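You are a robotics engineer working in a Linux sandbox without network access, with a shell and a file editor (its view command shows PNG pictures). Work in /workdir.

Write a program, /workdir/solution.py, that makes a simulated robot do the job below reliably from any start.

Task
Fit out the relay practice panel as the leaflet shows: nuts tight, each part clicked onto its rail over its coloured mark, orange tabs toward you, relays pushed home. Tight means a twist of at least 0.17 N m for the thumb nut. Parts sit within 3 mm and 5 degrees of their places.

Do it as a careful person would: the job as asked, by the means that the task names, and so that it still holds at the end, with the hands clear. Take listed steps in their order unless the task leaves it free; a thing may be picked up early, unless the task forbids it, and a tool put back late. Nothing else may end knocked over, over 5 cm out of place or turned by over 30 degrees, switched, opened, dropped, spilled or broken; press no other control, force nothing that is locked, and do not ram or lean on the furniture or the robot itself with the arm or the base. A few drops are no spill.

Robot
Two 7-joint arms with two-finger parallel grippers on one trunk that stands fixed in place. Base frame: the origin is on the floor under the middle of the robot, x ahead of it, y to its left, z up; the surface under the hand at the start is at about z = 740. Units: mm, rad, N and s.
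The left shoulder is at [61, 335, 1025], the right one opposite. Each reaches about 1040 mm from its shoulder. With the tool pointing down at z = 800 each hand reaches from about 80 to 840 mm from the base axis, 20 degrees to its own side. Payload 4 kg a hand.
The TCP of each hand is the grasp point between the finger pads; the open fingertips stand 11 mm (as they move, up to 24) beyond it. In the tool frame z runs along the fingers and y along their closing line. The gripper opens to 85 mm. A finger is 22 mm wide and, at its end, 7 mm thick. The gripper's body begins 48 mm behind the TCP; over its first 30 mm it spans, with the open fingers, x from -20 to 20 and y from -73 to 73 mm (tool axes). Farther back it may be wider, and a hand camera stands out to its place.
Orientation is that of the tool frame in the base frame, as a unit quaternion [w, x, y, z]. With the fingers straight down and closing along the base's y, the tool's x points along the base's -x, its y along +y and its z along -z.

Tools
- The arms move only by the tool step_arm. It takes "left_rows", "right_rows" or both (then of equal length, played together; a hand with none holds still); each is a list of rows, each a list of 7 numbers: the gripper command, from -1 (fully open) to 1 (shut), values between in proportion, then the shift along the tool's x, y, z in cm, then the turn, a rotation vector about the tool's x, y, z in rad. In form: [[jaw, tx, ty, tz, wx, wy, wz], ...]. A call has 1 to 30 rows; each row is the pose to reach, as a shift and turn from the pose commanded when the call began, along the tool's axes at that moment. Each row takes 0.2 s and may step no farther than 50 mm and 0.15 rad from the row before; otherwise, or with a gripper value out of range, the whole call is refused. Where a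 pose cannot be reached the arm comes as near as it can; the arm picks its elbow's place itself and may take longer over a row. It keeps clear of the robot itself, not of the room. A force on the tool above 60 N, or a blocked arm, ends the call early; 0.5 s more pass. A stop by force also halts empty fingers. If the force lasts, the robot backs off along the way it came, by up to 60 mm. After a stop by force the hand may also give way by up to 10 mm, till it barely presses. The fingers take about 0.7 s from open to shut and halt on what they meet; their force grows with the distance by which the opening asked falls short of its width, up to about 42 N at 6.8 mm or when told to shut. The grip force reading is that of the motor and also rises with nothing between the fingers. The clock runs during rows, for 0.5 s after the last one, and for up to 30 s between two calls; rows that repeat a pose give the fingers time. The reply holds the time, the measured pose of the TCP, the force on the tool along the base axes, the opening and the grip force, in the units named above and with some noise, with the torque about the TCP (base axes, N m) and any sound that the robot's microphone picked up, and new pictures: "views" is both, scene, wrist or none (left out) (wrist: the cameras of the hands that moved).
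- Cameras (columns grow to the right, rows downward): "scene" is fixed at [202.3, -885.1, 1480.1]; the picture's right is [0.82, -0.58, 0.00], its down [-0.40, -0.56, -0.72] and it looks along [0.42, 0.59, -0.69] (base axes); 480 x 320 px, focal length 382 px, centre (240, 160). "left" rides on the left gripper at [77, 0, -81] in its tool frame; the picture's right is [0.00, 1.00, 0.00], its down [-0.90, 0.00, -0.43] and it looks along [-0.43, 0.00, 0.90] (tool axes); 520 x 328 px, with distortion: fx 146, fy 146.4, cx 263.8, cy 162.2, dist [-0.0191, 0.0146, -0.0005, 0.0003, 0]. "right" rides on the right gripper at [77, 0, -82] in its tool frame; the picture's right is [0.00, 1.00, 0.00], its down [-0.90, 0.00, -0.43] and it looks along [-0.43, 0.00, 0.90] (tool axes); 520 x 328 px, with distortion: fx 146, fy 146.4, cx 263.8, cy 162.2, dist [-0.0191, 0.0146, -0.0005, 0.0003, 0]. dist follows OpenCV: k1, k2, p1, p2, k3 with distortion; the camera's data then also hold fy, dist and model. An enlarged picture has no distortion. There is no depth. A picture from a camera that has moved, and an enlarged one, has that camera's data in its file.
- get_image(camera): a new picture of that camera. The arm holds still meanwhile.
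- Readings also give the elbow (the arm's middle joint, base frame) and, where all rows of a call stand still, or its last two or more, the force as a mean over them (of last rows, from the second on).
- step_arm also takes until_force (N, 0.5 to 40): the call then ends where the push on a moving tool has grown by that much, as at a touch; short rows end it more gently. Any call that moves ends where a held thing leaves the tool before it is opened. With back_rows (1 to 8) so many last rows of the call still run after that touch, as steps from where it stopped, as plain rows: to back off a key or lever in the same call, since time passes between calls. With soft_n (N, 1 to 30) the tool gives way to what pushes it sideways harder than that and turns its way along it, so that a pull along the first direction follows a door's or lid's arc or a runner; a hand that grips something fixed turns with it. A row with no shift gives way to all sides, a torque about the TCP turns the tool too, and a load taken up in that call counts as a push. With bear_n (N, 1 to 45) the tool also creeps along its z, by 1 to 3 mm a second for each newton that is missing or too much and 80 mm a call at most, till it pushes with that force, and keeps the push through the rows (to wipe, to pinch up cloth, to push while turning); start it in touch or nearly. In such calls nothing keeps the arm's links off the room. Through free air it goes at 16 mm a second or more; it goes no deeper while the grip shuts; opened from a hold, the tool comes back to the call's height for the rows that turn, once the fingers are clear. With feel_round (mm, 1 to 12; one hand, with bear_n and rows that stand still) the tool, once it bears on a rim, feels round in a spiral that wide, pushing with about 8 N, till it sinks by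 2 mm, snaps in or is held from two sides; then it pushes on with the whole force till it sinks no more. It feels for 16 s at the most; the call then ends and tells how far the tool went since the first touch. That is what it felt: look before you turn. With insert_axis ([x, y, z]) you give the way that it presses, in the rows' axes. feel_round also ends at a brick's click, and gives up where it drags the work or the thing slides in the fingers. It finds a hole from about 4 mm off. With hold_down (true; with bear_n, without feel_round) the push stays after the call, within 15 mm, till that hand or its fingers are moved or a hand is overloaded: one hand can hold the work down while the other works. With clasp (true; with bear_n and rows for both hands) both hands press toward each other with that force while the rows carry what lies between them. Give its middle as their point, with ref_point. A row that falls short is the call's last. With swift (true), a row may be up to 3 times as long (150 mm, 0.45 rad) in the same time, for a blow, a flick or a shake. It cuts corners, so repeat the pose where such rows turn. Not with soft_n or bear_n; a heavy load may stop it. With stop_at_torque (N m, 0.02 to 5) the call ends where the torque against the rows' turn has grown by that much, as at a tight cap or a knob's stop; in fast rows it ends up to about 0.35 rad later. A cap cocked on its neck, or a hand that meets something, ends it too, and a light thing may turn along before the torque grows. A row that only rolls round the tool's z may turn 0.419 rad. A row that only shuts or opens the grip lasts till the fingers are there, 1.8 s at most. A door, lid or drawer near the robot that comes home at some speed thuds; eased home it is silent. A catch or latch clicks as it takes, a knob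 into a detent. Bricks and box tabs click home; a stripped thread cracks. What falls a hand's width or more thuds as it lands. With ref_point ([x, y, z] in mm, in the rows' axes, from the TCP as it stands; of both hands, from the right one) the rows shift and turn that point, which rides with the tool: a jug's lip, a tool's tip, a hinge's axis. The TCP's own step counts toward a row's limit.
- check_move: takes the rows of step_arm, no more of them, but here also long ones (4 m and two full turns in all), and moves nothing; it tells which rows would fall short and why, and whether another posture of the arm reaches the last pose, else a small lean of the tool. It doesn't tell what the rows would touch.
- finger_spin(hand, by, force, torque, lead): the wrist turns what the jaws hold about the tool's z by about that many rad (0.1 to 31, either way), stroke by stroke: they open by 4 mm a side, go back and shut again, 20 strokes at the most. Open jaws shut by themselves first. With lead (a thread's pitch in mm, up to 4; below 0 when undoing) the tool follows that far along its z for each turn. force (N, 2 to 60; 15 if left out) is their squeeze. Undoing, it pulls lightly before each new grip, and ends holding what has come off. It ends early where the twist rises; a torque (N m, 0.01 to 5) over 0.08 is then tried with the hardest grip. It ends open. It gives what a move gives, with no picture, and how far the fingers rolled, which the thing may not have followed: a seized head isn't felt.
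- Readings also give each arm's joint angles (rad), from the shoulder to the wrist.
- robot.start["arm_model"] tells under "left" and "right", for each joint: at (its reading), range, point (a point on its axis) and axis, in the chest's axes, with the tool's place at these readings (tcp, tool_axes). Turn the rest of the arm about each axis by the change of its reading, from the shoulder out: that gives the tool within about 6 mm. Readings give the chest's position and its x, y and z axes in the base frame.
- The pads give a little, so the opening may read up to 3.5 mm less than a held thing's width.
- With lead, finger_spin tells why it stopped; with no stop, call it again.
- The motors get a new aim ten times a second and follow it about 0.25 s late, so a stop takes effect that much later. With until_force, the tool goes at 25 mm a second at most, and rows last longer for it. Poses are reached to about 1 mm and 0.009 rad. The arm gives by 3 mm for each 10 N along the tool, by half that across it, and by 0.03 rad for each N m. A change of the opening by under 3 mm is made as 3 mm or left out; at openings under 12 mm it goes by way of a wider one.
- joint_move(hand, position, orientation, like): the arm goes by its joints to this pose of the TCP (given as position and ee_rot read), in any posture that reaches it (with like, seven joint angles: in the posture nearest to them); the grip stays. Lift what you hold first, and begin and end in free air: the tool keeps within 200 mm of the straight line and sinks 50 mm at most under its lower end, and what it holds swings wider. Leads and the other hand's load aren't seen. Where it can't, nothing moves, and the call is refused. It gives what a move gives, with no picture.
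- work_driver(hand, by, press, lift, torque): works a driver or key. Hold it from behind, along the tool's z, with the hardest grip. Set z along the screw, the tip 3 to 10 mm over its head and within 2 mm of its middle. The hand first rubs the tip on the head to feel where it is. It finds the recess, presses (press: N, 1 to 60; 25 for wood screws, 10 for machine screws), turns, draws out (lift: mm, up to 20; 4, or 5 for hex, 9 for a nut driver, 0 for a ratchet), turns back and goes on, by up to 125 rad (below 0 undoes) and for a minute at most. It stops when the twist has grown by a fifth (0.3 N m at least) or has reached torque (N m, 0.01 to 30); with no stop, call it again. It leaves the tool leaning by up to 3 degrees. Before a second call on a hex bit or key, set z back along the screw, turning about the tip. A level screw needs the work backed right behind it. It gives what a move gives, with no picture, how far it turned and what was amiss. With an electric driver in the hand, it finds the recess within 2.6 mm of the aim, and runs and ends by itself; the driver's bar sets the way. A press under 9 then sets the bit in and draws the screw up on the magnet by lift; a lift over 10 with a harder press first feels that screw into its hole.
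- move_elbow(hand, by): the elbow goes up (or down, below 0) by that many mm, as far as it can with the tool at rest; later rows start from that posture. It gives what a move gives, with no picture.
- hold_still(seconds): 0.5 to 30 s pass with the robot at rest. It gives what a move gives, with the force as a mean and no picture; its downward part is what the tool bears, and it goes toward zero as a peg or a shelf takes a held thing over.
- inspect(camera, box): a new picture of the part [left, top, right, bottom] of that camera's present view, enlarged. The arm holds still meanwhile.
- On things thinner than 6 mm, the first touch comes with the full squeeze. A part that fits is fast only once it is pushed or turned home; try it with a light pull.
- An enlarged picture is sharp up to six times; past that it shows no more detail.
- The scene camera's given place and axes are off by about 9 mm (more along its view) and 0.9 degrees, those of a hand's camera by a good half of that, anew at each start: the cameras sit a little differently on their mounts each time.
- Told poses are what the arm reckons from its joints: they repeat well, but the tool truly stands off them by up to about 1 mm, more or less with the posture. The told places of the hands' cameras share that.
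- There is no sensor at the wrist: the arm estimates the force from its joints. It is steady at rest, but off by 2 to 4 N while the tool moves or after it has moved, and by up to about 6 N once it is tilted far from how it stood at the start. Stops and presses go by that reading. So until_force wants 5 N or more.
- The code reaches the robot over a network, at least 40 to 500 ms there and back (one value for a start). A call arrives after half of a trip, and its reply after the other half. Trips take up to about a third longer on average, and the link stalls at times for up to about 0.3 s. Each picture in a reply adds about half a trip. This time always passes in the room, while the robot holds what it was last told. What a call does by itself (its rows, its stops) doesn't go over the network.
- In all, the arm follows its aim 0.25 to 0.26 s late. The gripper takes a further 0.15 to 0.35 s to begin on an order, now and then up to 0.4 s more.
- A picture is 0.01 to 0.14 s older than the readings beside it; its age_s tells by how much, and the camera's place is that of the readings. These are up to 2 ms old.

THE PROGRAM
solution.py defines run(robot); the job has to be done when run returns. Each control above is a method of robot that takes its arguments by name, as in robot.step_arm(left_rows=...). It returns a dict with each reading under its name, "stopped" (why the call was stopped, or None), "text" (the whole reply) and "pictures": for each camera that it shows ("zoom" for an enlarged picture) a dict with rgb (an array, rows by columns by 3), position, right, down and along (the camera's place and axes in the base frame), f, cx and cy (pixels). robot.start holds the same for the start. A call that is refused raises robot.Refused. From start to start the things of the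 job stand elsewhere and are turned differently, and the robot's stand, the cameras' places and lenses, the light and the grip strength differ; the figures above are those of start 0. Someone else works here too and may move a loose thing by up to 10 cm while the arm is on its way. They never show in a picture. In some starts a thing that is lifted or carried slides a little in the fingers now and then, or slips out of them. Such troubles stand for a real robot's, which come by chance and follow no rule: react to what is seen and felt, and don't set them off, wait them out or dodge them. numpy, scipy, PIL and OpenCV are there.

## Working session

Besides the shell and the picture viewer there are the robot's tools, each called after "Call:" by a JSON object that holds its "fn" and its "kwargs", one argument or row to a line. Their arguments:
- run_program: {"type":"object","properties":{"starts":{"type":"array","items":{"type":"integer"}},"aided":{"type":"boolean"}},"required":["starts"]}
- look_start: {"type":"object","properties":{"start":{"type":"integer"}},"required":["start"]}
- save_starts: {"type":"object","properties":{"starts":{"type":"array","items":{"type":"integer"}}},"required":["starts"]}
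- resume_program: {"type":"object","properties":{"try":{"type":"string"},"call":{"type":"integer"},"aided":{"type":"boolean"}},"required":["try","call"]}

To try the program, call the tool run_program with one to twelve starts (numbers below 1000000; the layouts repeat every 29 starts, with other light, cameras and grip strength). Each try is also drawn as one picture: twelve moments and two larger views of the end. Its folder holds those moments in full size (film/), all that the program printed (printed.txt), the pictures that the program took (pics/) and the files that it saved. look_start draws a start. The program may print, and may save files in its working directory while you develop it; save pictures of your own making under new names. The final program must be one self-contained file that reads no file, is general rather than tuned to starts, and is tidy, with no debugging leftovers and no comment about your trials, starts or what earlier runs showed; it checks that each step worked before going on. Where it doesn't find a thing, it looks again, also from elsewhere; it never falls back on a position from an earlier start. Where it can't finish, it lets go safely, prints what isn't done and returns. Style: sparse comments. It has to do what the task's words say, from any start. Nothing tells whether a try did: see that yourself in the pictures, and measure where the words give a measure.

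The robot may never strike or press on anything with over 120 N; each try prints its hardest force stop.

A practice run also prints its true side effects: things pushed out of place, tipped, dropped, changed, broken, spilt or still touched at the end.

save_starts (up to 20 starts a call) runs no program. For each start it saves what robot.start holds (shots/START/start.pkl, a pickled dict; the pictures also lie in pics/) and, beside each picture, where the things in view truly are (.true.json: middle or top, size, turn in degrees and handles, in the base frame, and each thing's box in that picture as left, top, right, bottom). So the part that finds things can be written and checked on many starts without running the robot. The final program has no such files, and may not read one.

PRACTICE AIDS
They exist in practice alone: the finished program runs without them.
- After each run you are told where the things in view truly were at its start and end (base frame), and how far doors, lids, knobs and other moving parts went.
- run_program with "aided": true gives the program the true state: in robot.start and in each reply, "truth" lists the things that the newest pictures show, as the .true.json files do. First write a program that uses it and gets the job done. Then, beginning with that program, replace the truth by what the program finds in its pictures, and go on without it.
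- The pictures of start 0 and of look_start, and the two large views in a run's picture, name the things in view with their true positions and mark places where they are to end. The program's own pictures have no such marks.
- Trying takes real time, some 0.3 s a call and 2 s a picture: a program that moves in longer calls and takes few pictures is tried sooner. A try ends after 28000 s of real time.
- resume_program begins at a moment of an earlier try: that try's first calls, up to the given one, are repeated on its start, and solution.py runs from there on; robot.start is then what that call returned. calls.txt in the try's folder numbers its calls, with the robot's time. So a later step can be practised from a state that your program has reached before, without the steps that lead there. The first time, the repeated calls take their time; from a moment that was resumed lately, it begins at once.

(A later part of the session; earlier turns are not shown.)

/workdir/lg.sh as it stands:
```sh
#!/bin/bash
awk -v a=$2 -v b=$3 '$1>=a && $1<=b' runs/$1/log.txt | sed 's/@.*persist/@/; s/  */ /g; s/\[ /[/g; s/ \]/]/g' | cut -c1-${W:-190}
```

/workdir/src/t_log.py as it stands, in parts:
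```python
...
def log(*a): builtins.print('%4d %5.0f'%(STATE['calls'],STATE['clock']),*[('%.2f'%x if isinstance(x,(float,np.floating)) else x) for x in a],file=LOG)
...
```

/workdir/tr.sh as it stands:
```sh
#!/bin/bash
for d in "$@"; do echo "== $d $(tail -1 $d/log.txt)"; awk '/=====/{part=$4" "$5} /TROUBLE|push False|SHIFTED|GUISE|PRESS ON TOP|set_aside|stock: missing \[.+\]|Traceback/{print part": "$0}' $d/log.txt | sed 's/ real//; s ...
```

```bash
cd /workdir && grep -H " mount " runs/0{22,23,24,27,28,33}*/log.txt | sed 's/runs\///; s/\/log.txt://; s/  */ /g' | awk '{print}' | paste - - | sed 's/mount//g' | cut -c1-200; sed -n '/^def sight_plate/,$p' src/c_vision.py
```

```text
022_start1 60 66  [ 4.5 2.5 -7.4] [573.5 -38.5 760.2] -89.44 0.50	022_start1 76 92  [-2.1 -0.8 -2.8] [573. -39.1 760. ] -89.37 0.47
022_start12 60 89  [ 4.3 -3.7 0.7] [485.7 31.8 760.1] -91.29 0.47	022_start12 76 121  [-6.8 -0.6 -4.3] [485.9 32.3 759.9] -91.25 0.45
022_start13 61 73  [-0.9 -5.5 -8.6] [605.4 34.4 760.1] 3.47 0.35	022_start13 77 100  [ 0.8 -2.8 -0.9] [605.6 34.3 759.9] 3.41 0.51
022_start14 60 58  [ 5.5 -0.8 7. ] [470.8 -5.8 759.5] -67.92 0.51	022_start14 77 84  [-3. 7.2 2. ] [471. -6.2 759.5] -67.88 0.42
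022_start16 60 60  [ 2.4 -2.8 -4.2] [580.6 50.3 760. ] -98.63 0.28	022_start16 76 85  [-3. 3.5 9. ] [580.6 51.6 760.6] -98.65 0.44
022_start17 60 71  [ 1.2 0.6 -0.5] [507.9 55.7 759.7] -90.71 0.43	022_start17 77 100  [ 3.1 0.9 -0.7] [507.3 55.8 760.3] -90.64 0.33
022_start18 59 56  [-2.4 -2.3 0.8] [476.5 99.4 760.3] -89.16 0.45	022_start18 76 82  [-2.1 -3. 4.7] [476.9 99.1 759.8] -89.07 0.50
022_start2 60 78  [ 4.7 -0.6 -8.8] [571.8 90.3 760.2] 82.64 0.37	022_start2 76 106  [ 2.3 6. -0.6] [571.2 91. 760. ] 82.88 0.52
023_start10 60 57  [ 2.9 -4.6 -3.1] [529.4 90.2 760.1] -90.05 0.41	023_start10 77 82  [-3. -0. 0.6] [529.8 90.7 760.2] -89.99 0.41
023_start11 60 62  [ 2. -5.1 11.3] [599.1 -7. 759.4] -10.24 0.39	023_start11 77 89  [ 1.6 3.9 -6.7] [598.6 -7.2 760.4] -10.46 0.41
023_start15 60 62  [ 1. -3. -9.9] [618.2 75.1 760.2] -178.04 0.58	023_start15 77 90  [-2.9 4.5 -1.7] [618.3 74.5 759.9] -177.99 0.37
023_start20 61 58  [ 0.4 -3. 4.2] [669.4 -40.6 759.9] 88.61 0.48	023_start20 77 82  [ -3. -1. -11.4] [668.8 -40. 760. ] 88.64 0.36
023_start3 60 82  [-0.4 0.3 2.4] [504.8 -5.5 759.7] -94.04 0.48	023_start3 76 111  [-1.2 -5.8 -5.3] [503.6 -6. 760.5] -93.97 0.34
023_start5 62 72  [ 1.4 -0.6 -6.4] [477.4 -23.8 759.6] -89.13 0.50	023_start5 78 97  [-3.3 0.6 -9.8] [478.4 -24.7 760. ] -89.14 0.42
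023_start6 60 66  [-6.5 -7.4 -4.4] [630.1 -99.5 759.7] -87.38 0.53	023_start6 76 92  [ 0.1 4. -0.4] [629.5 -99.5 759.2] -87.24 0.30
023_start8 62 73  [-1.7 -3.6 -2.1] [447.8 -76.1 759.8] -177.98 0.44	023_start8 78 99  [3. 1.4 3.6] [447.6 -76.2 760. ] -177.93 0.57
024_start29 60 80  [-4.9 -2.6 -3.5] [524.6 -73.8 760.8] 11.60 0.75	024_start29 76 110  [ 4.1 3.2 -0.6] [523.7 -74. 759.9] 11.78 0.42
024_start32 59 53  [-3.3 0.4 15.1] [504.4 -5.6 759.7] -94.02 0.51	024_start32 76 79  [ 5.8 0.4 -1.5] [504.8 -5.9 760.1] -94.00 0.44
024_start33 61 92  [ 2. -3.7 -0.7] [480.3 90.5 759.8] -90.05 0.47	024_start33 78 125  [ 0.2 -1. 2.4] [480.1 90.2 760. ] -89.98 0.46
024_start34 59 70  [ 3.2 -2.8 4.6] [478.2 -25. 760.1] -89.31 0.52	024_start34 75 99  [-0.7 -6.9 5.4] [478.1 -25.2 760.4] -89.28 0.35
024_start35 60 74  [ 0.3 -3.3 2.5] [ 629.9 -100.2 760.1] -87.41 0.45	024_start35 76 103  [-2.1 2. 5.9] [ 628.4 -101.1 759.5] -87.36 0.42
024_start36 61 76  [-0.4 1.3 -6.2] [584.2 78.1 760. ] 97.58 0.30	024_start36 77 104  [-4.9 -3.6 5.6] [584.4 77.6 760. ] 97.44 0.34
024_start37 61 61  [ 6.3 -2.2 7.1] [446.9 -76.9 760.5] -177.99 0.30	024_start37 77 85  [ 5.5 1.3 -9.3] [447.1 -75.9 760.1] -178.04 0.31
024_start38 61 64  [-2.7 -3.6 -7.8] [430.3 75.1 759.4] -168.77 0.63	024_start38 78 91  [ 4.1 1. -8.5] [429.3 74.7 760.2] -168.91 0.39
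024_start39 60 58  [3.3 0.8 2.2] [529.6 89.7 760.3] -90.07 0.47	024_start39 76 81  [ 3.4 5.6 -4.8] [529.5 90.1 760.2] -90.01 0.39
024_start49 60 60  [-2.8 4.6 -8.5] [669.2 -41.6 760.1] 88.52 0.33	024_start49 76 86  [-1. -1. -3.9] [668.8 -40.6 760.3] 88.66 0.41
027_start40 59 49  [-1.2 3.7 7.8] [599.4 -6.4 759.9] -10.23 0.57	027_start40 75 72  [-0.4 5.9 -0.1] [598.6 -7.5 760.2] -10.37 0.39
027_start42 59 65  [ 1.9 -2. 16.2] [606. 34.6 760.3] 3.31 0.37	027_start42 75 91  [-1.6 5.1 5.5] [605.2 33.5 760.1] 3.30 0.62
027_start44 60 54  [-2. -3.7 -5.1] [618.8 74.4 760.1] -177.90 0.55	027_start44 77 80  [ 2.2 -3.3 -4. ] [619. 74.3 760.2] -177.94 0.46
027_start48 59 50  [ 3.4 -0.9 2.2] [473.4 89.5 760.2] -91.78 0.44	027_start48 76 75  [ 1.1 1.1 -10.5] [473.5 89. 759.8] -91.69 0.39
027_start50 60 64  [-2. -2.3 7.3] [533.5 -3.2 758.3] 83.47 1.37	027_start50 63 69  [-2. -2.3 7.3] [533.5 -3.2 758.3] 83.47 1.37
027_start50 63 69  [-1.8 -1.9 6.6] [533.5 -3.7 759.1] 83.55 1.04	027_start50 79 94  [-2.1 -2. 1.8] [534. -4.2 758.9] 83.73 0.72
027_start51 60 62  [ 1.7 -0.4 -1.5] [562.1 -70.9 760. ] -90.89 0.44	027_start51 76 87  [ 1.9 1.9 11.2] [562.3 -71.2 759.7] -90.84 0.37
027_start52 62 66  [ 2.2 -1.9 -8.1] [ 582.5 -100.9 760.1] -91.99 0.23	027_start52 79 92  [-1.1 4. 7.5] [ 582.9 -100. 760.3] -91.97 0.40
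027_start53 62 87  [-1.7 -1.1 5.7] [ 505.6 -105.9 760. ] -89.11 0.45	027_start53 79 118  [-4.6 -0.2 3.7] [ 505.3 -105.9 760.4] -88.99 0.33
027_start54 59 74  [-1.3 -0.6 2.4] [444.3 15.1 759.5] -163.80 0.60	027_start54 76 105  [-1.4 2.5 4.9] [444.8 14.8 758.6] -163.79 0.62
027_start55 60 51  [ 4.5 -2.4 0.6] [361.6 51.7 759.4] 92.00 0.52	027_start55 76 75  [4.7 2.4 5.7] [361.2 51.8 760.5] 92.07 0.30
028_start30 61 56  [ 1.7 0.7 -0.1] [573.3 -39.1 760. ] -89.43 0.46	028_start30 77 80  [ 6.4 -1.1 -2.3] [573.4 -39. 760. ] -89.39 0.39
028_start31 62 85  [-1.2 -0.1 -0.7] [572. 91.3 760.4] 82.62 0.56	028_start31 78 113  [ 2.7 1.1 -0.1] [571.6 91.7 760.8] 82.70 0.43
028_start41 59 62  [-1.8 1.1 -9.8] [485.5 32.1 760. ] -91.17 0.54	028_start41 75 87  [ 0.3 2. -9.8] [486.1 32.4 760.1] -91.27 0.63
028_start43 59 64  [-1.1 -2.1 4.8] [470.2 -5.7 760.1] -67.65 0.38	028_start43 76 92  [ 4.5 2.9 10.2] [472. -6.4 757.8] -67.58 0.86
028_start45 60 56  [ 9.3 -0.4 -1.1] [580.4 50.1 760.4] -98.58 0.41	028_start45 77 82  [0. 1.1 2.3] [580.7 51.3 760.2] -98.60 0.37
028_start56 62 63  [ 1.4 -6.7 1.5] [516. -56.8 760.4] -26.00 0.29	028_start56 78 87  [ 1.4 -2. 7.6] [516.7 -55.6 759.7] -25.96 0.39
028_start57 61 57  [0.6 4.9 0. ] [561.2 -33.3 759.8] -92.51 0.49	028_start57 77 80  [ -1.7 4.2 -10. ] [561.2 -33.6 760. ] -92.44 0.35
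028_start66 62 91  [-0.2 -0.3 7.3] [447.8 -76.1 759.8] -177.99 0.48	028_start66 78 122  [-0.6 2.2 -3.3] [446.3 -75.3 761.2] -177.97 0.29
028_start67 61 59  [ 5.6 -3.1 -7.2] [430.1 74.5 760.1] -168.83 0.54	028_start67 78 86  [ 1.6 6.4 -2. ] [429.7 74.3 760.4] -168.84 0.37
028_start78 59 51  [-0.1 5.7 7.3] [668.5 -40.3 760. ] 88.56 0.46	028_start78 76 77  [ 0.7 1.1 -3.1] [668.5 -39.8 760.6] 88.64 0.40
033_start32 59 52  [-3.2 0.6 14.9] [504.4 -5.6 760.1] -94.01 0.45	033_start32 76 77  [ 5.8 0.4 -1.6] [504.8 -5.8 760.2] -93.97 0.39
033_start37 61 59  [ 6.2 -2.4 7.2] [446.9 -76.9 760.4] -178.03 0.31	033_start37 77 83  [ 5.6 1.4 -9.5] [447.1 -75.8 760.4] -178.05 0.39
033_start43 59 64  [-1.2 -2.3 4.8] [470.3 -5.7 759.9] -67.65 0.42	033_start43 76 93  [ 4.6 2.8 10.4] [472.1 -6.3 757.6] -67.60 0.88
033_start49 60 59  [-2.8 4.7 -8.8] [669.1 -41.6 760.3] 88.54 0.35	033_start49 76 84  [-1. -1.1 -3.8] [668.8 -40.7 760.1] 88.65 0.39
033_start60 60 72  [ 5.2 -1.8 -13.2] [571.1 92.3 759.7] 82.67 0.43	033_start60 76 98  [ 3.8 -0.1 -4.2] [571.7 91.2 759.9] 82.74 0.49
033_start69 60 52  [-3.3 2.3 2.8] [599.5 -8. 760. ] -10.46 0.43	033_start69 77 77  [0.6 3.7 1.2] [599.5 -7.2 760.6] -10.46 0.48
def sight_plate(view, guess):
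    """The bare plate's pose as one uncalibrated picture shows it, or None."""
    trials = [guess @ turn(z=a) @ shift(z=z) for a in (-0.03, 0, 0.03) for z in (-8, 0, 8)]
    frame, _ = fit(PLATE, match(PLATE, trials, view, 25)[0], [view], FREE, reach=4)
    frame, holes = fit_dots(PLATE, frame, [view], FREE)
    return frame if holes > 150 and edge_score(PLATE, frame, [view], 0.8) > 0.4 else None


def track_plate(shape, view, guess):
    """The pose of a plate that has hardly turned, or None. The holes repeat, so the edges tell which is which."""
    seen = view.shows_on(shape, guess, shape.points)
    edges = copy.copy(PLATE)
    edges.points, edges.tangents = shape.points[seen], shape.tangents[seen]
    by_edges = best_of(fit(edges, trial, [view], reach=5) for trial in [guess] + match(edges, [guess], view, 110))[0]
    trials = [guess, by_edges] if apart(guess, by_edges)[0] < 7 else [by_edges]
    frame, holes = best_of(fit_dots(shape, trial, [view], NEAR_LEVEL) for trial in trials)
    if holes > 60:
        trials = [frame @ shift(x * DOT_PITCH, y * DOT_PITCH) for x in (0, -1, 1) for y in (0, -1, 1)]
    else:
        trials = [fit(edges, trial, [view], NEAR_LEVEL, reach=1.5)[0] for trial in trials]
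    frame, score = best_of((trial, edge_score(edges, trial, [view], 0.8)) for trial in trials)
    return frame if score > (0.28 if holes > 60 else 0.42) else None


def solve_mount(sightings):
    """The error of a camera's mount and the plate's pose, from (told camera pose, plate pose as seen)."""
    first = sightings[0][1]

    def misses(x):
        return np.concatenate([offset(first @ nudge(x[6:]), camera @ nudge(x[:6]) @ inv(camera) @ plate)
                               * (1, 1, 1, 200, 200, 200) for camera, plate in sightings]
                              + [x[:6] * (0.015, 0.015, 0.015, 8, 8, 8)])

    result = least_squares(misses, np.zeros(12), loss="soft_l1", f_scale=0.3)
    return nudge(result.x[:6]), first @ nudge(result.x[6:]), abs(result.fun[:-6]).max()
```

```bash
cd /workdir && ./lg.sh 033_start43 76 330 | cut -c1-120 | grep -i "nut\|TROUBLE" | head -60; echo; ./tr.sh runs/028_start43; ./lg.sh 028_start43 76 150 | grep -i nut
```

```text
 80 115 identify [532. 466.] 4 -> thumb nut 0.35 [532.1 463.4 749.] [0.] 2.0s
 84 122 identify [374. 440.] 4 -> thumb nut 0.38 [377.3 439.1 749.] [0.] 1.9s
 88 128 identify [322. 408.] 4 -> thumb nut 0.38 [325.6 407.4 749.] [0.] 1.9s
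 100 152 identify [320. 204.] 4 -> thumb nut 0.36 [320.1 205.1 749.] [0.] 1.7s
 156 250 TROUBLE something has been moved @ advance fetch pick
 167 267 identify [534. 464.] 7 -> thumb nut 0.36 [532.3 463.2 749.] [0.] 3.5s
 167 267 tumbled thumb nut [534. 464. 758.] -> None 2.0s
 171 278 identify [320. 204.] 4 -> thumb nut 0.36 [320.3 205. 749.] [0.] 1.7s
 171 278 tumbled thumb nut [320. 204. 758.] -> None 1.9s
 173 287 TROUBLE something has been moved @ advance fetch pick
 184 304 tumbled thumb nut [536. 606. 758.] -> None 2.1s
 188 317 identify [320. 204.] 4 -> thumb nut 0.36 [320.2 205.1 749.] [0.] 1.7s
 188 317 tumbled thumb nut [320. 204. 758.] -> None 2.0s
 190 327 TROUBLE something has been moved @ advance fetch pick
 201 345 tumbled thumb nut [536. 604. 758.] -> None 2.1s
 205 357 identify [534. 462.] 8 -> thumb nut 0.36 [532.1 463.1 749.] [0.] 3.6s
 205 357 tumbled thumb nut [534. 462. 758.] -> None 2.0s
 209 367 identify [322. 204.] 4 -> thumb nut 0.36 [320.2 204.8 749.] [0.] 1.7s
 209 367 tumbled thumb nut [322. 204. 758.] -> None 2.1s
 211 378 TROUBLE something has been moved @ advance fetch pick
 222 394 identify [536. 460.] 9 -> thumb nut 0.34 [532.1 462.9 749.] [0.] 4.2s
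 222 394 tumbled thumb nut [536. 460. 758.] -> None 2.0s
 226 405 identify [324. 410.] 4 -> thumb nut 0.37 [325.7 407.6 749.] [0.] 1.9s
 226 405 tumbled thumb nut [324. 410. 758.] -> None 2.1s
 230 413 identify [322. 204.] 4 -> thumb nut 0.36 [320.6 205.1 749.] [0.] 1.7s
 230 413 tumbled thumb nut [322. 204. 758.] -> None 2.0s
 232 423 TROUBLE something has been moved @ advance fetch pick
 243 439 identify [322. 204.] 4 -> thumb nut 0.35 [320.8 202.6 749.] [0.] 1.7s
 243 439 tumbled thumb nut [322. 204. 758.] -> None 1.9s
 272 497 TROUBLE something has been moved @ advance fetch pick
 283 514 identify [376. 442.] 4 -> thumb nut 0.39 [377.2 439.5 749.] [0.] 2.0s
 283 514 tumbled thumb nut [376. 442. 758.] -> None 2.4s
 285 524 TROUBLE something has been moved @ advance fetch pick
 296 540 identify [378. 440.] 4 -> thumb nut 0.36 [377.3 439.2 749.] [0.] 1.7s
 296 540 tumbled thumb nut [378. 440. 758.] -> None 2.1s
 298 550 TROUBLE something has been moved @ advance fetch pick
 309 566 identify [378. 442.] 4 -> thumb nut 0.37 [377.1 439.4 749.] [0.] 1.8s
 309 566 tumbled thumb nut [378. 442. 758.] -> None 2.1s
 311 576 TROUBLE something has been moved @ advance fetch pick
 322 592 identify [378. 440.] 4 -> thumb nut 0.35 [377. 439.5 749.] [0.] 1.8s
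 322 592 tumbled thumb nut [378. 440. 758.] -> None 2.1s
 324 602 TROUBLE something has been moved @ advance fetch pick

== runs/028_start43 1115  2506 end real 2946 cpu 124 MB 299
thumb nut: 221 354 SHIFTED False
thumb nut: 274 614 TROUBLE the plate is not where it was @ tighten measure find_plate
thumb nut: 298 662 TROUBLE something has been moved @ advance fetch pick
earth bar: 540 1562 SHIFTED False
earth bar: 553 1582 SHIFTED False
red block: 599 1654 SHIFTED False
grey block: 694 1826 SHIFTED False
narrow black: 788 1978 SHIFTED False
blue base: 820 2024 SHIFTED False
timer: 1082 2444 SHIFTED False
 80 108 identify [532. 466.] 4 -> thumb nut 0.34 [532.1 463.1 749.] [0.] 1.7s
 84 114 identify [374. 440.] 4 -> thumb nut 0.36 [377.1 439. 749.] [0.] 1.9s
 88 120 identify [322. 408.] 4 -> thumb nut 0.36 [325.7 407.5 749.] [0.] 1.5s
 100 142 identify [320. 204.] 4 -> thumb nut 0.37 [320.2 205.1 749.] [0.] 1.6s
```

```bash
cd /workdir && cat cl.py; sed -n '/^def fit(/,/^def fit_in_hand/p' src/c_vision.py; diff <(sed -n '/^def is_gone/,$p' src_v5/e_survey.py) <(sed -n '/^def is_gone/,$p' src/e_survey.py); diff <(sed -n '/def pick(/,/def lift/p' src_v5/h_work.py) <(sed -n '/def pick(/,/def lift/p' src/h_work.py)
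```

```text
from off import *
import os
class Clean:
    def __init__(s,run):
        s.run=run; k=int(run.split('start')[1]); st=pickle.load(open(f'shots/{k}/start.pkl','rb'))
        class R: start=st
        s.b=Fitter(R); s.arms={a.name:a for a in s.b.arms}
        s.calls=[l.split()[-1] for l in open(f'runs/{run}/calls.txt') if l[0].isdigit()]
        s.nums=sorted(int(os.path.basename(f).split('_')[0]) for f in glob.glob(f'runs/{run}/pics/*_zoom.png'))
        ins=[i for i,c in enumerate(s.calls) if c=='inspect']; s.call=dict(zip(s.nums,ins))
    def view(s,n,name='left',gap=30):
        a=s.arms[name]; f=f'runs/{s.run}/pics/{n:03d}_zoom.json'; p=json.load(open(f)); p['rgb']=cv2.imread(f[:-4]+'png')[...,::-1].copy()
        told=told_pose(p); tool=told@inv(a.mount); return View(p,told@a.mount_error,tool,hand(gap,tool)[:2],a.wood)
    def cal(s,plate):
        c=[n for n in s.nums if s.calls[s.call[n]-1]=='hold_still'][:10]
        for name,ns,w in (('right',c[:5],s.nums[15:30]),('left',c[5:],s.nums[:15])):
            vs=[s.view(n,name,85) for n in ns]; e,plate,m=solve_mount([(v.camera,x) for v in vs if (x:=sight_plate(v,plate)) is not None]); print(m)
            s.arms[name].mount_error=e; s.arms[name].wood=wood_tint([s.view(n,name) for n in w[1:9:3]])
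        s.b.plate=plate
def fit(shape, guess, views, spread=ON_TABLE, axes=np.eye(3), reach=3.0):
    """Moves a shape onto the edges in the pictures. spread: how freely it shifts and turns in axes."""
    pivot = pose(apply(guess, shape.middle), axes)
    frame, total = guess, np.zeros(6)
    prior = np.diag(1 / np.square(spread))
    for span in np.geomspace(reach, 0.4, 7):
        rows, misses, weights, limits = [], [], [], []
        for view in views:
            places, pixels, normals = view.edges(shape, frame)
            if len(places) < 5:
                continue
            limit = max(1.5, span * view.scale(pivot[:3, 3]))
            miss, weight = view.nearest_edges(pixels, normals, limit)
            push = np.stack([((view.project(places + 0.1 * a) - pixels) * normals).sum(1) * 10 for a in axes.T], 1)
            rows.append(np.c_[push, np.cross(apply(inv(pivot), places), push)])
            misses.append(miss)
            weights.append(weight)
            limits.append(np.full(len(miss), limit))
        if not rows:
            return guess, 0.0
        rows, misses, weights, limits = map(np.concatenate, (rows, misses, weights, limits))
        step = np.zeros(6)
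        for soft in (1.0, 0.5, 0.35, 0.35):
            weighted = rows.T * weights / (1 + ((misses - rows @ step) / (soft * limits)) ** 2) ** 2
            step = np.linalg.solve(weighted @ rows + prior, weighted @ misses - prior @ total)
        total += step
        frame = pivot @ nudge(total) @ inv(pivot) @ guess
    return frame, edge_score(shape, frame, views)


def fit_in_hand(shape, guess, view):
```

```bash
cd /workdir && for s in 69; do grep -v "held \|identify\|stock: missing \[\]" runs/033_start$s/log.txt | sed 's/@.*persist/@/; s/  */ /g; s/\[ /[/g; s/ \]/]/g' | cut -c1-170 | awk '/===== thumb/{p=1} p' | uniq -c -f2 | head -70; done
```

```text
      1  217 297 ===== thumb nut real 431 cpu 86
      1  217 297 stroke left [0. 47.] 17 17 [607.6 -7.3] -65.00
      1  229 317 pick thumb nut [485.7 510.2 749.] left y[1 0 0] z[0. 0. -1.] w23 cost 1.60 room 13.84
      1  236 329 take [-0.1 0.2 -0.8 0. 0. 0.1] gap 23.60 F [1.1 -0.4 -0.3]
      1  241 342 DROP thumb nut [720.5 -39.1 863.3]
      1  242 344 > step_arm None ['heard: thud']
      1  250 359 stock: missing ['thumb nut']
      1  255 368 changes [1040]
      1  260 377 tumbled thumb nut [707.9 -4.3 760.] -> 0.49 [707.4 -4.1 769.1] [-0. -0. -1.] [0.] 2.5s
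      1  260 377 pick thumb nut [707.4 -4.1 769.1] left y[0 1 0] z[0.2 0.1 1.] w14 cost 6.38 room 7.75
      1  268 396 take [-0.6 -0.2 -0.8 0. -0.2 -0.4] gap 13.60 F [-0.2 -0.7 0.3]
      1  271 400 SHIFTED False
      1  271 400 hand_over [548.7 167. 930.4] y[1 0 0] z[0. 0. -1.] w23 5.30
      1  280 415 take [-0.1 -0. -0.3 0.2 -0.1 0.2] gap 24.00 F [1.6 -0.3 1.]
      1  286 428 DROP thumb nut [643.8 -54.9 831.1]
      1  292 435 stock: missing ['thumb nut']
      1  298 445 changes [1528, 1478]
      1  303 453 tumbled thumb nut [657.7 -98.9 760.] -> 0.41 [657. -100.5 768.7] [0. -0. -1.] [0.] 2.5s
      1  303 453 pick thumb nut [657. -100.5 768.7] right y[1 0 0] z[0. 0. 1.] w14 cost 4.60 room 10.99
      1  310 467 take [0.2 -0.2 -0.9 0.2 -0.1 0.2] gap 12.80 F [0.4 -1.3 1.8]
      1  313 470 hand_over [500. -137. 930.] y[1 0 0] z[0. 0. -1.] w23 4.60
      1  322 488 take [0.1 -0.5 0.2 -0.2 -0.2 -0.1] gap 22.40 F [4. 0. -2.3]
      1  328 500 DROP thumb nut [581.8 -25.2 847.7]
      1  335 511 stock: missing ['thumb nut']
      1  340 519 changes [1046]
      1  345 527 tumbled thumb nut [571.3 -39.8 766.] -> 0.56 [570.4 -38.5 775.1] [-0.6 -0.6 0.6] [0.] 3.0s
      1  345 527 pick thumb nut [570.4 -38.5 775.1] left y[-1 0 0] z[0.5 0.8 -0.2] w23 cost 17.11 room 0.71
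      1  353 548 take [-0.4 0.1 -0.1 -0.1 0.1 0.1] gap 22.80 F [2. 1. 0.4]
      1  356 552 set_aside
      1  356 552 TROUBLE there is no room to put the part down @ advance set_aside
      1  358 555 set_aside
      1  358 555 TROUBLE there is no room to put the part down @ advance set_aside
      1  360 559 set_aside
      1  360 559 TROUBLE there is no room to put the part down @ advance set_aside
      1  362 562 set_aside
      1  362 562 TROUBLE there is no room to put the part down @ advance set_aside
      1  364 566 set_aside
      1  364 566 TROUBLE there is no room to put the part down @ advance set_aside
      1  366 569 set_aside
      1  366 569 TROUBLE there is no room to put the part down @ advance set_aside
      1  368 572 set_aside
      1  368 572 TROUBLE there is no room to put the part down @ advance set_aside
      1  370 576 set_aside
      1  370 576 TROUBLE there is no room to put the part down @ advance set_aside
      1  372 579 set_aside
      1  372 579 TROUBLE there is no room to put the part down @ advance set_aside
      1  374 581 set_aside
      1  374 581 TROUBLE there is no room to put the part down @ advance set_aside
      1  376 583 set_aside
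      1  376 583 TROUBLE there is no room to put the part down @ advance set_aside
      1  378 586 set_aside
      1  378 586 TROUBLE there is no room to put the part down @ advance set_aside
      1  380 588 set_aside
      1  380 588 TROUBLE there is no room to put the part down @ advance set_aside
      1  382 590 set_aside
      1  382 590 TROUBLE there is no room to put the part down @ advance set_aside
      1  384 592 set_aside
      1  384 592 TROUBLE there is no room to put the part down @ advance set_aside
      1  386 595 set_aside
      1  386 595 TROUBLE there is no room to put the part down @ advance set_aside
      1  388 597 set_aside
      1  388 597 TROUBLE there is no room to put the part down @ advance set_aside
      1  390 599 set_aside
      1  390 599 TROUBLE there is no room to put the part down @ advance set_aside
      1  392 602 set_aside
      1  392 602 TROUBLE there is no room to put the part down @ advance set_aside
      1  394 604 set_aside
      1  394 604 TROUBLE there is no room to put the part down @ advance set_aside
      1  396 606 set_aside
      1  396 606 TROUBLE there is no room to put the part down @ advance set_aside
```

```bash
cd /workdir && cat > nl.sh <<'EOF'
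#!/bin/bash
grep -v "held \|identify\|stock: missing \[\]\|thud\| set_aside$\|SEATED\|  touch\|SHIFTED False" runs/$1/log.txt | sed 's/@.*persist/@/; s/  */ /g; s/\[ /[/g; s/ \]/]/g; s/thumb nut/nut/; s/ \[0\.\] [0-9.]*s$//' | cut -c1-150 | awk '/===== nut/{p=1} /Traceback/{p=0} p' | uniq -c -f2 | sed 's/^ *1 //' | awk -v a=${2:-0} 'NR>a' | head -${3:-200}
EOF
chmod +x nl.sh; ./nl.sh 033_start60
```

```text
 213 343 ===== nut real 434 cpu 76
 216 353 pick nut [448.1 591. 749.] left y[1 0 0] z[0. 0. -1.] w23 cost 1.60 room 30.00
 224 373 take [-0.2 -0.3 0.3 -0.2 -0. 0.2] gap 22.40 F [1. -0.6 0.]
 244 403 pick nut [609.8 489.1 749.] left y[1 0 0] z[0. 0. -1.] w23 cost 1.60 room 20.09
 252 425 take [-0.4 -0.6 0.1 0.1 0.1 0.1] gap 24.00 F [0.7 -2.6 0.5]
 267 450 pick nut [406. 204.6 749.] left y[-1 0 0] z[0. 0. -1.] w23 cost 1.60 room 30.00
 274 467 take [0.1 -0. -0.3 -0.3 0.1 0.] gap 23.60 F [0.7 -2.1 2.2]
 278 476 DROP nut [566.9 130.2 856.3]
 285 490 stock: missing ['nut']
 289 494 changes [1415]
 293 498 tumbled nut [567.2 161.9 763.] -> 0.44 [563.2 160.5 772.5] [-1. -0.1 -0.2]
 293 498 pick nut [563.2 160.5 772.5] left y[0 1 0] z[1. 0. 0.] w14 cost 6.01 room 2.48
 295 510 TROUBLE something has been moved @ advance fetch pick
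 306 527 tumbled nut [384. 198. 758.] -> None 2.3s
 310 538 tumbled nut [390. 174. 758.] -> None 2.1s
 314 549 tumbled nut [426. 152. 758.] -> None 2.2s
 318 560 tumbled nut [426. 128. 758.] -> None 2.2s
 318 560 stock: missing ['nut']
 322 572 changes [1376]
 326 576 tumbled nut [567. 162. 763.] -> 0.42 [561.6 162.4 775.4] [0.8 0.6 0.2]
 326 576 pick nut [561.6 162.4 775.4] left y[1 0 0] z[-0.5 -0.9 0.] w23 cost 15.84 room 1.41
 330 588 TROUBLE something has been moved @ advance fetch pick
 337 596 stock: missing ['nut']
 341 600 changes [1528]
 345 605 tumbled nut [568.1 161.8 763.] -> 0.41 [563.4 159.3 775.5] [0.5 -0.8 -0.2]
 345 605 pick nut [563.4 159.3 775.5] left y[-1 0 0] z[-0.3 0.6 0.7] w14 cost 7.72 room 7.16
 347 616 TROUBLE something has been moved @ advance fetch pick
 353 627 stock: missing ['nut']
 357 632 changes [1798, 207, 148]
 361 636 tumbled nut [569.4 163.6 763.] -> 0.40 [561.4 162.2 776.4] [-0.5 -0.9 0.2]
 361 636 pick nut [561.4 162.2 776.4] left y[1 0 0] z[0. 1. 0.] w23 cost 16.02 room 0.94
 363 650 TROUBLE something has been moved @ advance fetch pick
 374 666 tumbled nut [380. 194. 758.] -> None 2.2s
 374 666 stock: missing ['nut']
 378 678 changes [1349]
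 382 682 tumbled nut [566.6 162.5 763.] -> 0.45 [561.2 163.6 772.1] [1. -0.2 -0.2]
 382 682 pick nut [561.2 163.6 772.1] left y[0 -1 0] z[-1. 0. 0.] w14 cost 6.12 room 2.19
 384 695 TROUBLE something has been moved @ advance fetch pick
 391 707 stock: missing ['nut']
 395 711 changes [2446, 971, 485]
 399 716 tumbled nut [573.1 168.4 763.] -> 0.43 [561.4 162.1 775.8] [-0.5 -0.9 0.1]
 399 716 pick nut [561.4 162.1 775.8] left y[-1 0 0] z[0.5 0.8 -0.2] w23 cost 16.69 room 1.77
 401 724 TROUBLE something has been moved @ advance fetch pick
 411 736 tumbled nut [382. 196. 758.] -> None 2.2s
 415 747 tumbled nut [392. 172. 758.] -> None 2.2s
 419 757 tumbled nut [428. 154. 758.] -> None 2.3s
 419 757 stock: missing ['nut']
 423 769 changes [2311, 739, 463]
 427 774 tumbled nut [572.6 168.9 763.] -> 0.42 [561.5 163.8 768.8] [1. -0.2 -0.2]
 427 774 pick nut [561.5 163.8 768.8] left y[0 1 0] z[-1. 0. 0.] w14 cost 6.22 room 1.96
 429 782 TROUBLE something has been moved @ advance fetch pick
 440 794 tumbled nut [384. 198. 758.] -> None 2.2s
 440 794 stock: missing ['nut']
 444 806 changes [1571, 252, 207]
 448 811 tumbled nut [568.2 162.6 763.] -> 0.46 [562.4 161.6 771.5] [-0.8 0.5 -0.2]
 448 811 pick nut [562.4 161.6 771.5] left y[1 1 0] z[0.6 -0.3 0.7] w14 cost 8.42 room 3.94
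 450 821 TROUBLE something has been moved @ advance fetch pick
 457 834 stock: missing ['nut']
 461 838 changes [1890, 580, 305]
 465 842 tumbled nut [570.2 164.3 763.] -> 0.44 [562. 163.1 768.4] [-0.9 0.3 -0.2]
 465 842 pick nut [562. 163.1 768.4] left y[0 -1 0] z[1. -0. -0.2] w14 cost 8.41 room 0.91
 467 851 TROUBLE something has been moved @ advance fetch pick
 474 859 stock: missing ['nut']
 478 863 changes [2490, 1046, 617]
 482 868 tumbled nut [573. 168.2 763.] -> 0.42 [561.5 162.3 776.] [0.8 0.6 0.1]
 482 868 pick nut [561.5 162.3 776.] left y[1 0 0] z[-0.5 -0.9 0.] w23 cost 15.67 room 1.83
 486 878 TROUBLE something has been moved @ advance fetch pick
 493 886 stock: missing ['nut']
 497 891 changes [2066, 720, 463]
 501 895 tumbled nut [570.5 166.2 763.] -> 0.41 [562.2 161.8 772.9] [-1. 0.1 0.2]
 501 895 pick nut [562.2 161.8 772.9] left y[0 1 0] z[1. -0. -0.2] w23 cost 16.92 room 1.20
 508 909 take [-0.7 -0.2 0.2 0.1 -0.1 -0.] gap 22.40 F [-0.9 -0.7 1.7]
 524 935 pick nut [522.3 437.1 749.] left y[1 0 0] z[0. 0. -1.] w23 cost 1.60 room 30.00
 531 951 take [-0.2 -0.3 0. 0.1 0.2 0.1] gap 21.90 F [1. -0.6 -0.2]
 535 958 DROP nut [529.9 150. 847.5]
 537 961 GIVE UP nut 
 542 970 ===== nut real 1140 cpu 248
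 544 972 pick nut [452. 589. 749.] left y[1 0 0] z[0. 0. 1.] w14 cost 4.60 room 24.81
 551 986 take [0.3 -0.4 0.7 -0.1 0.5 -0.1] gap 13.60 F [-0.2 -0.5 1.6]
 554 990 hand_over [524. 281. 930.] y[1 0 0] z[0. 0. -1.] w23 4.60
 563 1010 take [0.2 -0.1 0. -0.2 0.3 0.2] gap 23.60 F [1.1 0.7 2.]
 571 1033 DROP nut [648.1 155.6 845.2]
 579 1047 stock: missing ['nut']
 583 1052 changes [925]
 587 1058 tumbled nut [661.5 154.4 763.] -> 0.44 [663.8 156.4 770.7] [0.6 -0.6 0.4]
 587 1058 pick nut [663.8 156.4 770.7] left y[1 0 0] z[-0.5 0.8 -0.2] w23 cost 16.74 room 1.65
 594 1078 take [0.5 -0.1 0.1 -0.5 -0.3 -0.1] gap 23.10 F [-0.4 0.4 1.9]
 597 1081 hand_over [525.3 265.2 860.8] y[0 1 0] z[0.2 0.1 1.] w14 8.38
 606 1100 take [-0.6 0.2 -0.6 -0. 0.1 -0.1] gap 13.30 F [-0.4 1. 2.3]
 610 1104 hand_over [525.4 263. 930.4] y[1 0 0] z[0. 0. -1.] w23 4.60
 622 1134 take [-0.2 0.1 0.2 0. -0.3 0.1] gap 23.60 F [-0.3 2.6 -2.2]
 629 1155 DROP nut [625.4 98. 815.2]
 635 1163 stock: missing ['nut']
 639 1168 changes [887, 135, 140]
 643 1174 tumbled nut [619.5 111.7 769.] -> 0.40 [621.7 112.6 776.] [-0.8 -0.6 -0.]
 643 1174 pick nut [621.7 112.6 776.] left y[0 0 1] z[1. 0.2 0.] w18 cost 17.93 room 1.19
 650 1190 take [-0.5 -0.2 -0.2 -0.1 0.1 -0.] gap 18.00 F [-0.3 -1.4 0.8]
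 667 1224 pick nut [669.6 -160.1 750.3] right y[0 1 0] z[0.2 -0. -1.] w23 cost 3.38 room 9.02
 674 1240 take [0.3 0.3 -0.3 -0. 0.1 0.1] gap 21.90 F [0.6 1.1 1.8]
 678 1248 DROP nut [611.8 140.2 859.2]
 685 1260 stock: missing ['nut']
 689 1265 changes [806]
 693 1271 tumbled nut [621. 114.9 769.] -> 0.42 [623. 117. 775.2] [-0.8 0.6 -0.]
 693 1271 pick nut [623. 117. 775.2] left y[0 0 1] z[1. 0. 0.] w18 cost 16.29 room 2.76
 697 1285 TROUBLE something has been moved @ advance fetch pick
 704 1297 stock: missing ['nut']
 708 1302 changes [800]
 712 1308 tumbled nut [621.8 114.9 769.] -> 0.43 [623. 116.9 775.4] [-0. 1. -0.]
 712 1308 pick nut [623. 116.9 775.4] left y[0 0 1] z[0. -1. 0.] w18 cost 15.73 room 4.17
 716 1321 TROUBLE something has been moved @ advance fetch pick
 723 1333 stock: missing ['nut']
 727 1338 changes [818]
 731 1343 tumbled nut [621.1 114. 772.] -> 0.42 [623.2 117. 775.5] [0.2 -1. -0.]
 731 1343 pick nut [623.2 117. 775.5] left y[0 0 1] z[0. 1. 0.] w18 cost 16.53 room 2.24
 733 1354 TROUBLE something has been moved @ advance fetch pick
 743 1369 tumbled nut [382. 262. 758.] -> None 2.3s
 743 1369 stock: missing ['nut']
 747 1381 changes [827]
 751 1387 tumbled nut [621.7 114.5 769.] -> 0.41 [623.1 116.9 775.3] [-0.4 0.9 -0.]
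 751 1387 pick nut [623.1 116.9 775.3] left y[0 0 -1] z[0.2 -1. -0.] w18 cost 17.02 room 3.45
 755 1397 TROUBLE something has been moved @ advance fetch pick
 762 1406 stock: missing ['nut']
 766 1411 changes [811]
 770 1417 tumbled nut [621.1 113.9 772.] -> 0.41 [623. 117. 775.] [0.8 0.6 -0.]
 770 1417 pick nut [623. 117. 775.] left y[0 0 1] z[-0.2 -1. 0.] w18 cost 18.04 room 0.89
 772 1428 TROUBLE something has been moved @ advance fetch pick
 778 1439 stock: missing ['nut']
 782 1444 changes [803]
 786 1450 tumbled nut [620.8 113.9 772.] -> 0.43 [623. 117. 774.9] [0.5 -0.8 -0.]
 786 1450 pick nut [623. 117. 774.9] left y[0 0 1] z[-0.5 0.9 0.] w18 cost 18.04 room 3.39
 788 1461 TROUBLE something has been moved @ advance fetch pick
 794 1471 stock: missing ['nut']
 798 1476 changes [805]
 802 1482 tumbled nut [620.9 113.6 772.] -> 0.42 [623. 116.8 775.5] [-0.6 -0.8 -0.]
 802 1482 pick nut [623. 116.8 775.5] left y[0 0 -1] z[0. 1. 0.] w18 cost 16.35 room 2.62
 804 1491 TROUBLE something has been moved @ advance fetch pick
 810 1499 stock: missing ['nut']
 814 1504 changes [806]
 818 1510 tumbled nut [621.5 114.6 769.] -> 0.41 [623. 117. 775.4] [1. 0.2 -0.]
 818 1510 pick nut [623. 117. 775.4] left y[0 0 1] z[-1. -0.2 0.] w18 cost 16.33 room 5.17
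 822 1523 TROUBLE something has been moved @ advance fetch pick
 829 1535 stock: missing ['nut']
 833 1540 changes [807]
 837 1546 tumbled nut [621.6 114.7 769.] -> 0.42 [623. 117. 775.2] [-1. 0.3 -0.]
 837 1546 pick nut [623. 117. 775.2] left y[0 0 1] z[1. 0. 0.] w18 cost 16.43 room 2.43
 841 1559 TROUBLE something has been moved @ advance fetch pick
 848 1570 stock: missing ['nut']
 852 1575 changes [802]
 856 1581 tumbled nut [621.8 114.8 769.] -> 0.44 [623.2 116.8 775.8] [-0.6 -0.8 -0.]
 856 1581 pick nut [623.2 116.8 775.8] left y[0 0 -1] z[0. 1. 0.] w18 cost 16.36 room 2.59
 860 1592 TROUBLE something has been moved @ advance fetch pick
 867 1601 stock: missing ['nut']
 871 1607 changes [813]
 875 1612 tumbled nut [621.7 114.4 769.] -> 0.42 [623.1 117.1 774.9] [-1. 0.3 -0.]
 875 1612 pick nut [623.1 117.1 774.9] left y[0 0 1] z[1. 0. 0.] w18 cost 16.46 room 2.35
 877 1623 TROUBLE something has been moved @ advance fetch pick
 879 1626 GIVE UP nut 
 883 1635 ===== nut real 1835 cpu 373
 885 1638 pick nut [660.8 262.2 751.4] left y[0 1 0] z[1. 0. 0.] w14 cost 5.61 room 19.54
 892 1652 take [0.6 0.5 1. 0. -0.2 -0.1] gap 12.80 F [0.8 -1.2 1.3]
 895 1656 hand_over [525.9 277.5 848.1] y[0 1 0] z[-0.2 0. -1.] w23 5.61
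 905 1678 take [0.4 -0.2 0.8 0.3 -0.2 0.] gap 22.40 F [-0.8 -0.1 1.]
 911 1693 DROP nut [503.6 97. 831.4]
 923 1713 tumbled nut [368. 150. 758.] -> None 2.2s
 927 1724 tumbled nut [378. 186. 758.] -> None 2.1s
 931 1735 tumbled nut [338. 172. 758.] -> None 2.2s
 935 1747 pick nut [419.2 128.2 750.3] left y[0 1 0] z[0.2 -0. -1.] w23 cost 3.38 room 11.57
 942 1764 take [0.2 -0.4 -0.5 -0.2 -0.4 -0.2] gap 21.90 F [-0.4 0.9 0.8]
 946 1772 DROP nut [529. 119.7 849.5]
 956 1784 tumbled nut [340. 168. 758.] -> None 2.2s
 960 1795 tumbled nut [374. 150. 758.] -> None 2.2s
 964 1806 tumbled nut [378. 172. 758.] -> None 2.2s
 964 1806 stock: missing ['nut']
 968 1818 changes [802]
 972 1823 tumbled nut [527.2 108.3 766.] -> 0.63 [526.8 110.8 773.6] [0.8 0.3 0.4]
 972 1823 pick nut [646.2 504.7 749.] left y[1 0 0] z[0. 0. 1.] w14 cost 0.00 room 12.11
 979 1840 take [0.5 -0.2 -0.4 -0.3 0.2 0.1] gap 12.80 F [0.4 -0.5 1.2]
     34  993 1859 TROUBLE the nut cannot be taken hold of @ advance fetch
1061 2064 TROUBLE the nut cannot be taken hold of @
1061 2064 GIVE UP nut the thumb nut cannot be taken hold of
1064 2069 ===== nut real 2311 cpu 556
1066 2072 pick nut [648.9 503.4 749.] left y[1 0 0] z[0. -0.2 1.] w14 cost 7.23 room 11.93
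1073 2088 take [0.7 0. 0.4 -0.1 -0. -0.2] gap 13.60 F [0.5 -2. 2.7]
1076 2091 hand_over [523.6 280.7 932.4] y[0 1 0] z[-0.5 0. -0.9] w23 6.23
1085 2111 take [-0.2 0.5 0.3 0.1 -0.1 -0.2] gap 24.00 F [-0.3 1.1 2.5]
1106 2154 pick nut [657.3 266.2 749.] left y[1 0 0] z[0. 0. -1.] w23 cost 1.60 room 21.38
1114 2174 take [-0.3 0.7 0.1 0.2 -0.3 -0.3] gap 24.00 F [-0.2 -0.2 1.7]
1118 2181 DROP nut [504. 31. 829.1]
1125 2194 stock: missing ['nut']
1129 2200 changes [1122]
1133 2205 tumbled nut [516.7 34.9 766.] -> 0.53 [512.7 35.2 775.1] [-0.8 0.4 0.4]
1133 2205 pick nut [512.7 35.2 775.1] left y[-1 -1 0] z[0.9 -0.5 0.] w23 cost 15.64 room 1.90
1140 2224 take [0.2 -1.6 -0.4 -0.1 -0.1 0.1] gap 21.90 F [1.3 -0.7 2.6]
1150 2240 stock: missing ['nut']
1154 2245 changes [1093]
1158 2251 tumbled nut [516.9 34.9 766.] -> 0.61 [513.1 35.5 774.3] [-0.6 0.7 0.5]
1158 2251 pick nut [513.1 35.5 774.3] left y[-1 0 0] z[0.5 -0.8 -0.2] w23 cost 17.00 room 1.00
1165 2268 take [-0.4 0.4 -0.2 -0.3 0.3 0.1] gap 22.80 F [0.9 -0.4 3.5]
1234 2363 TROUBLE there is no room to put the part down @
1234 2363 GIVE UP nut there is no room to put the part down
```

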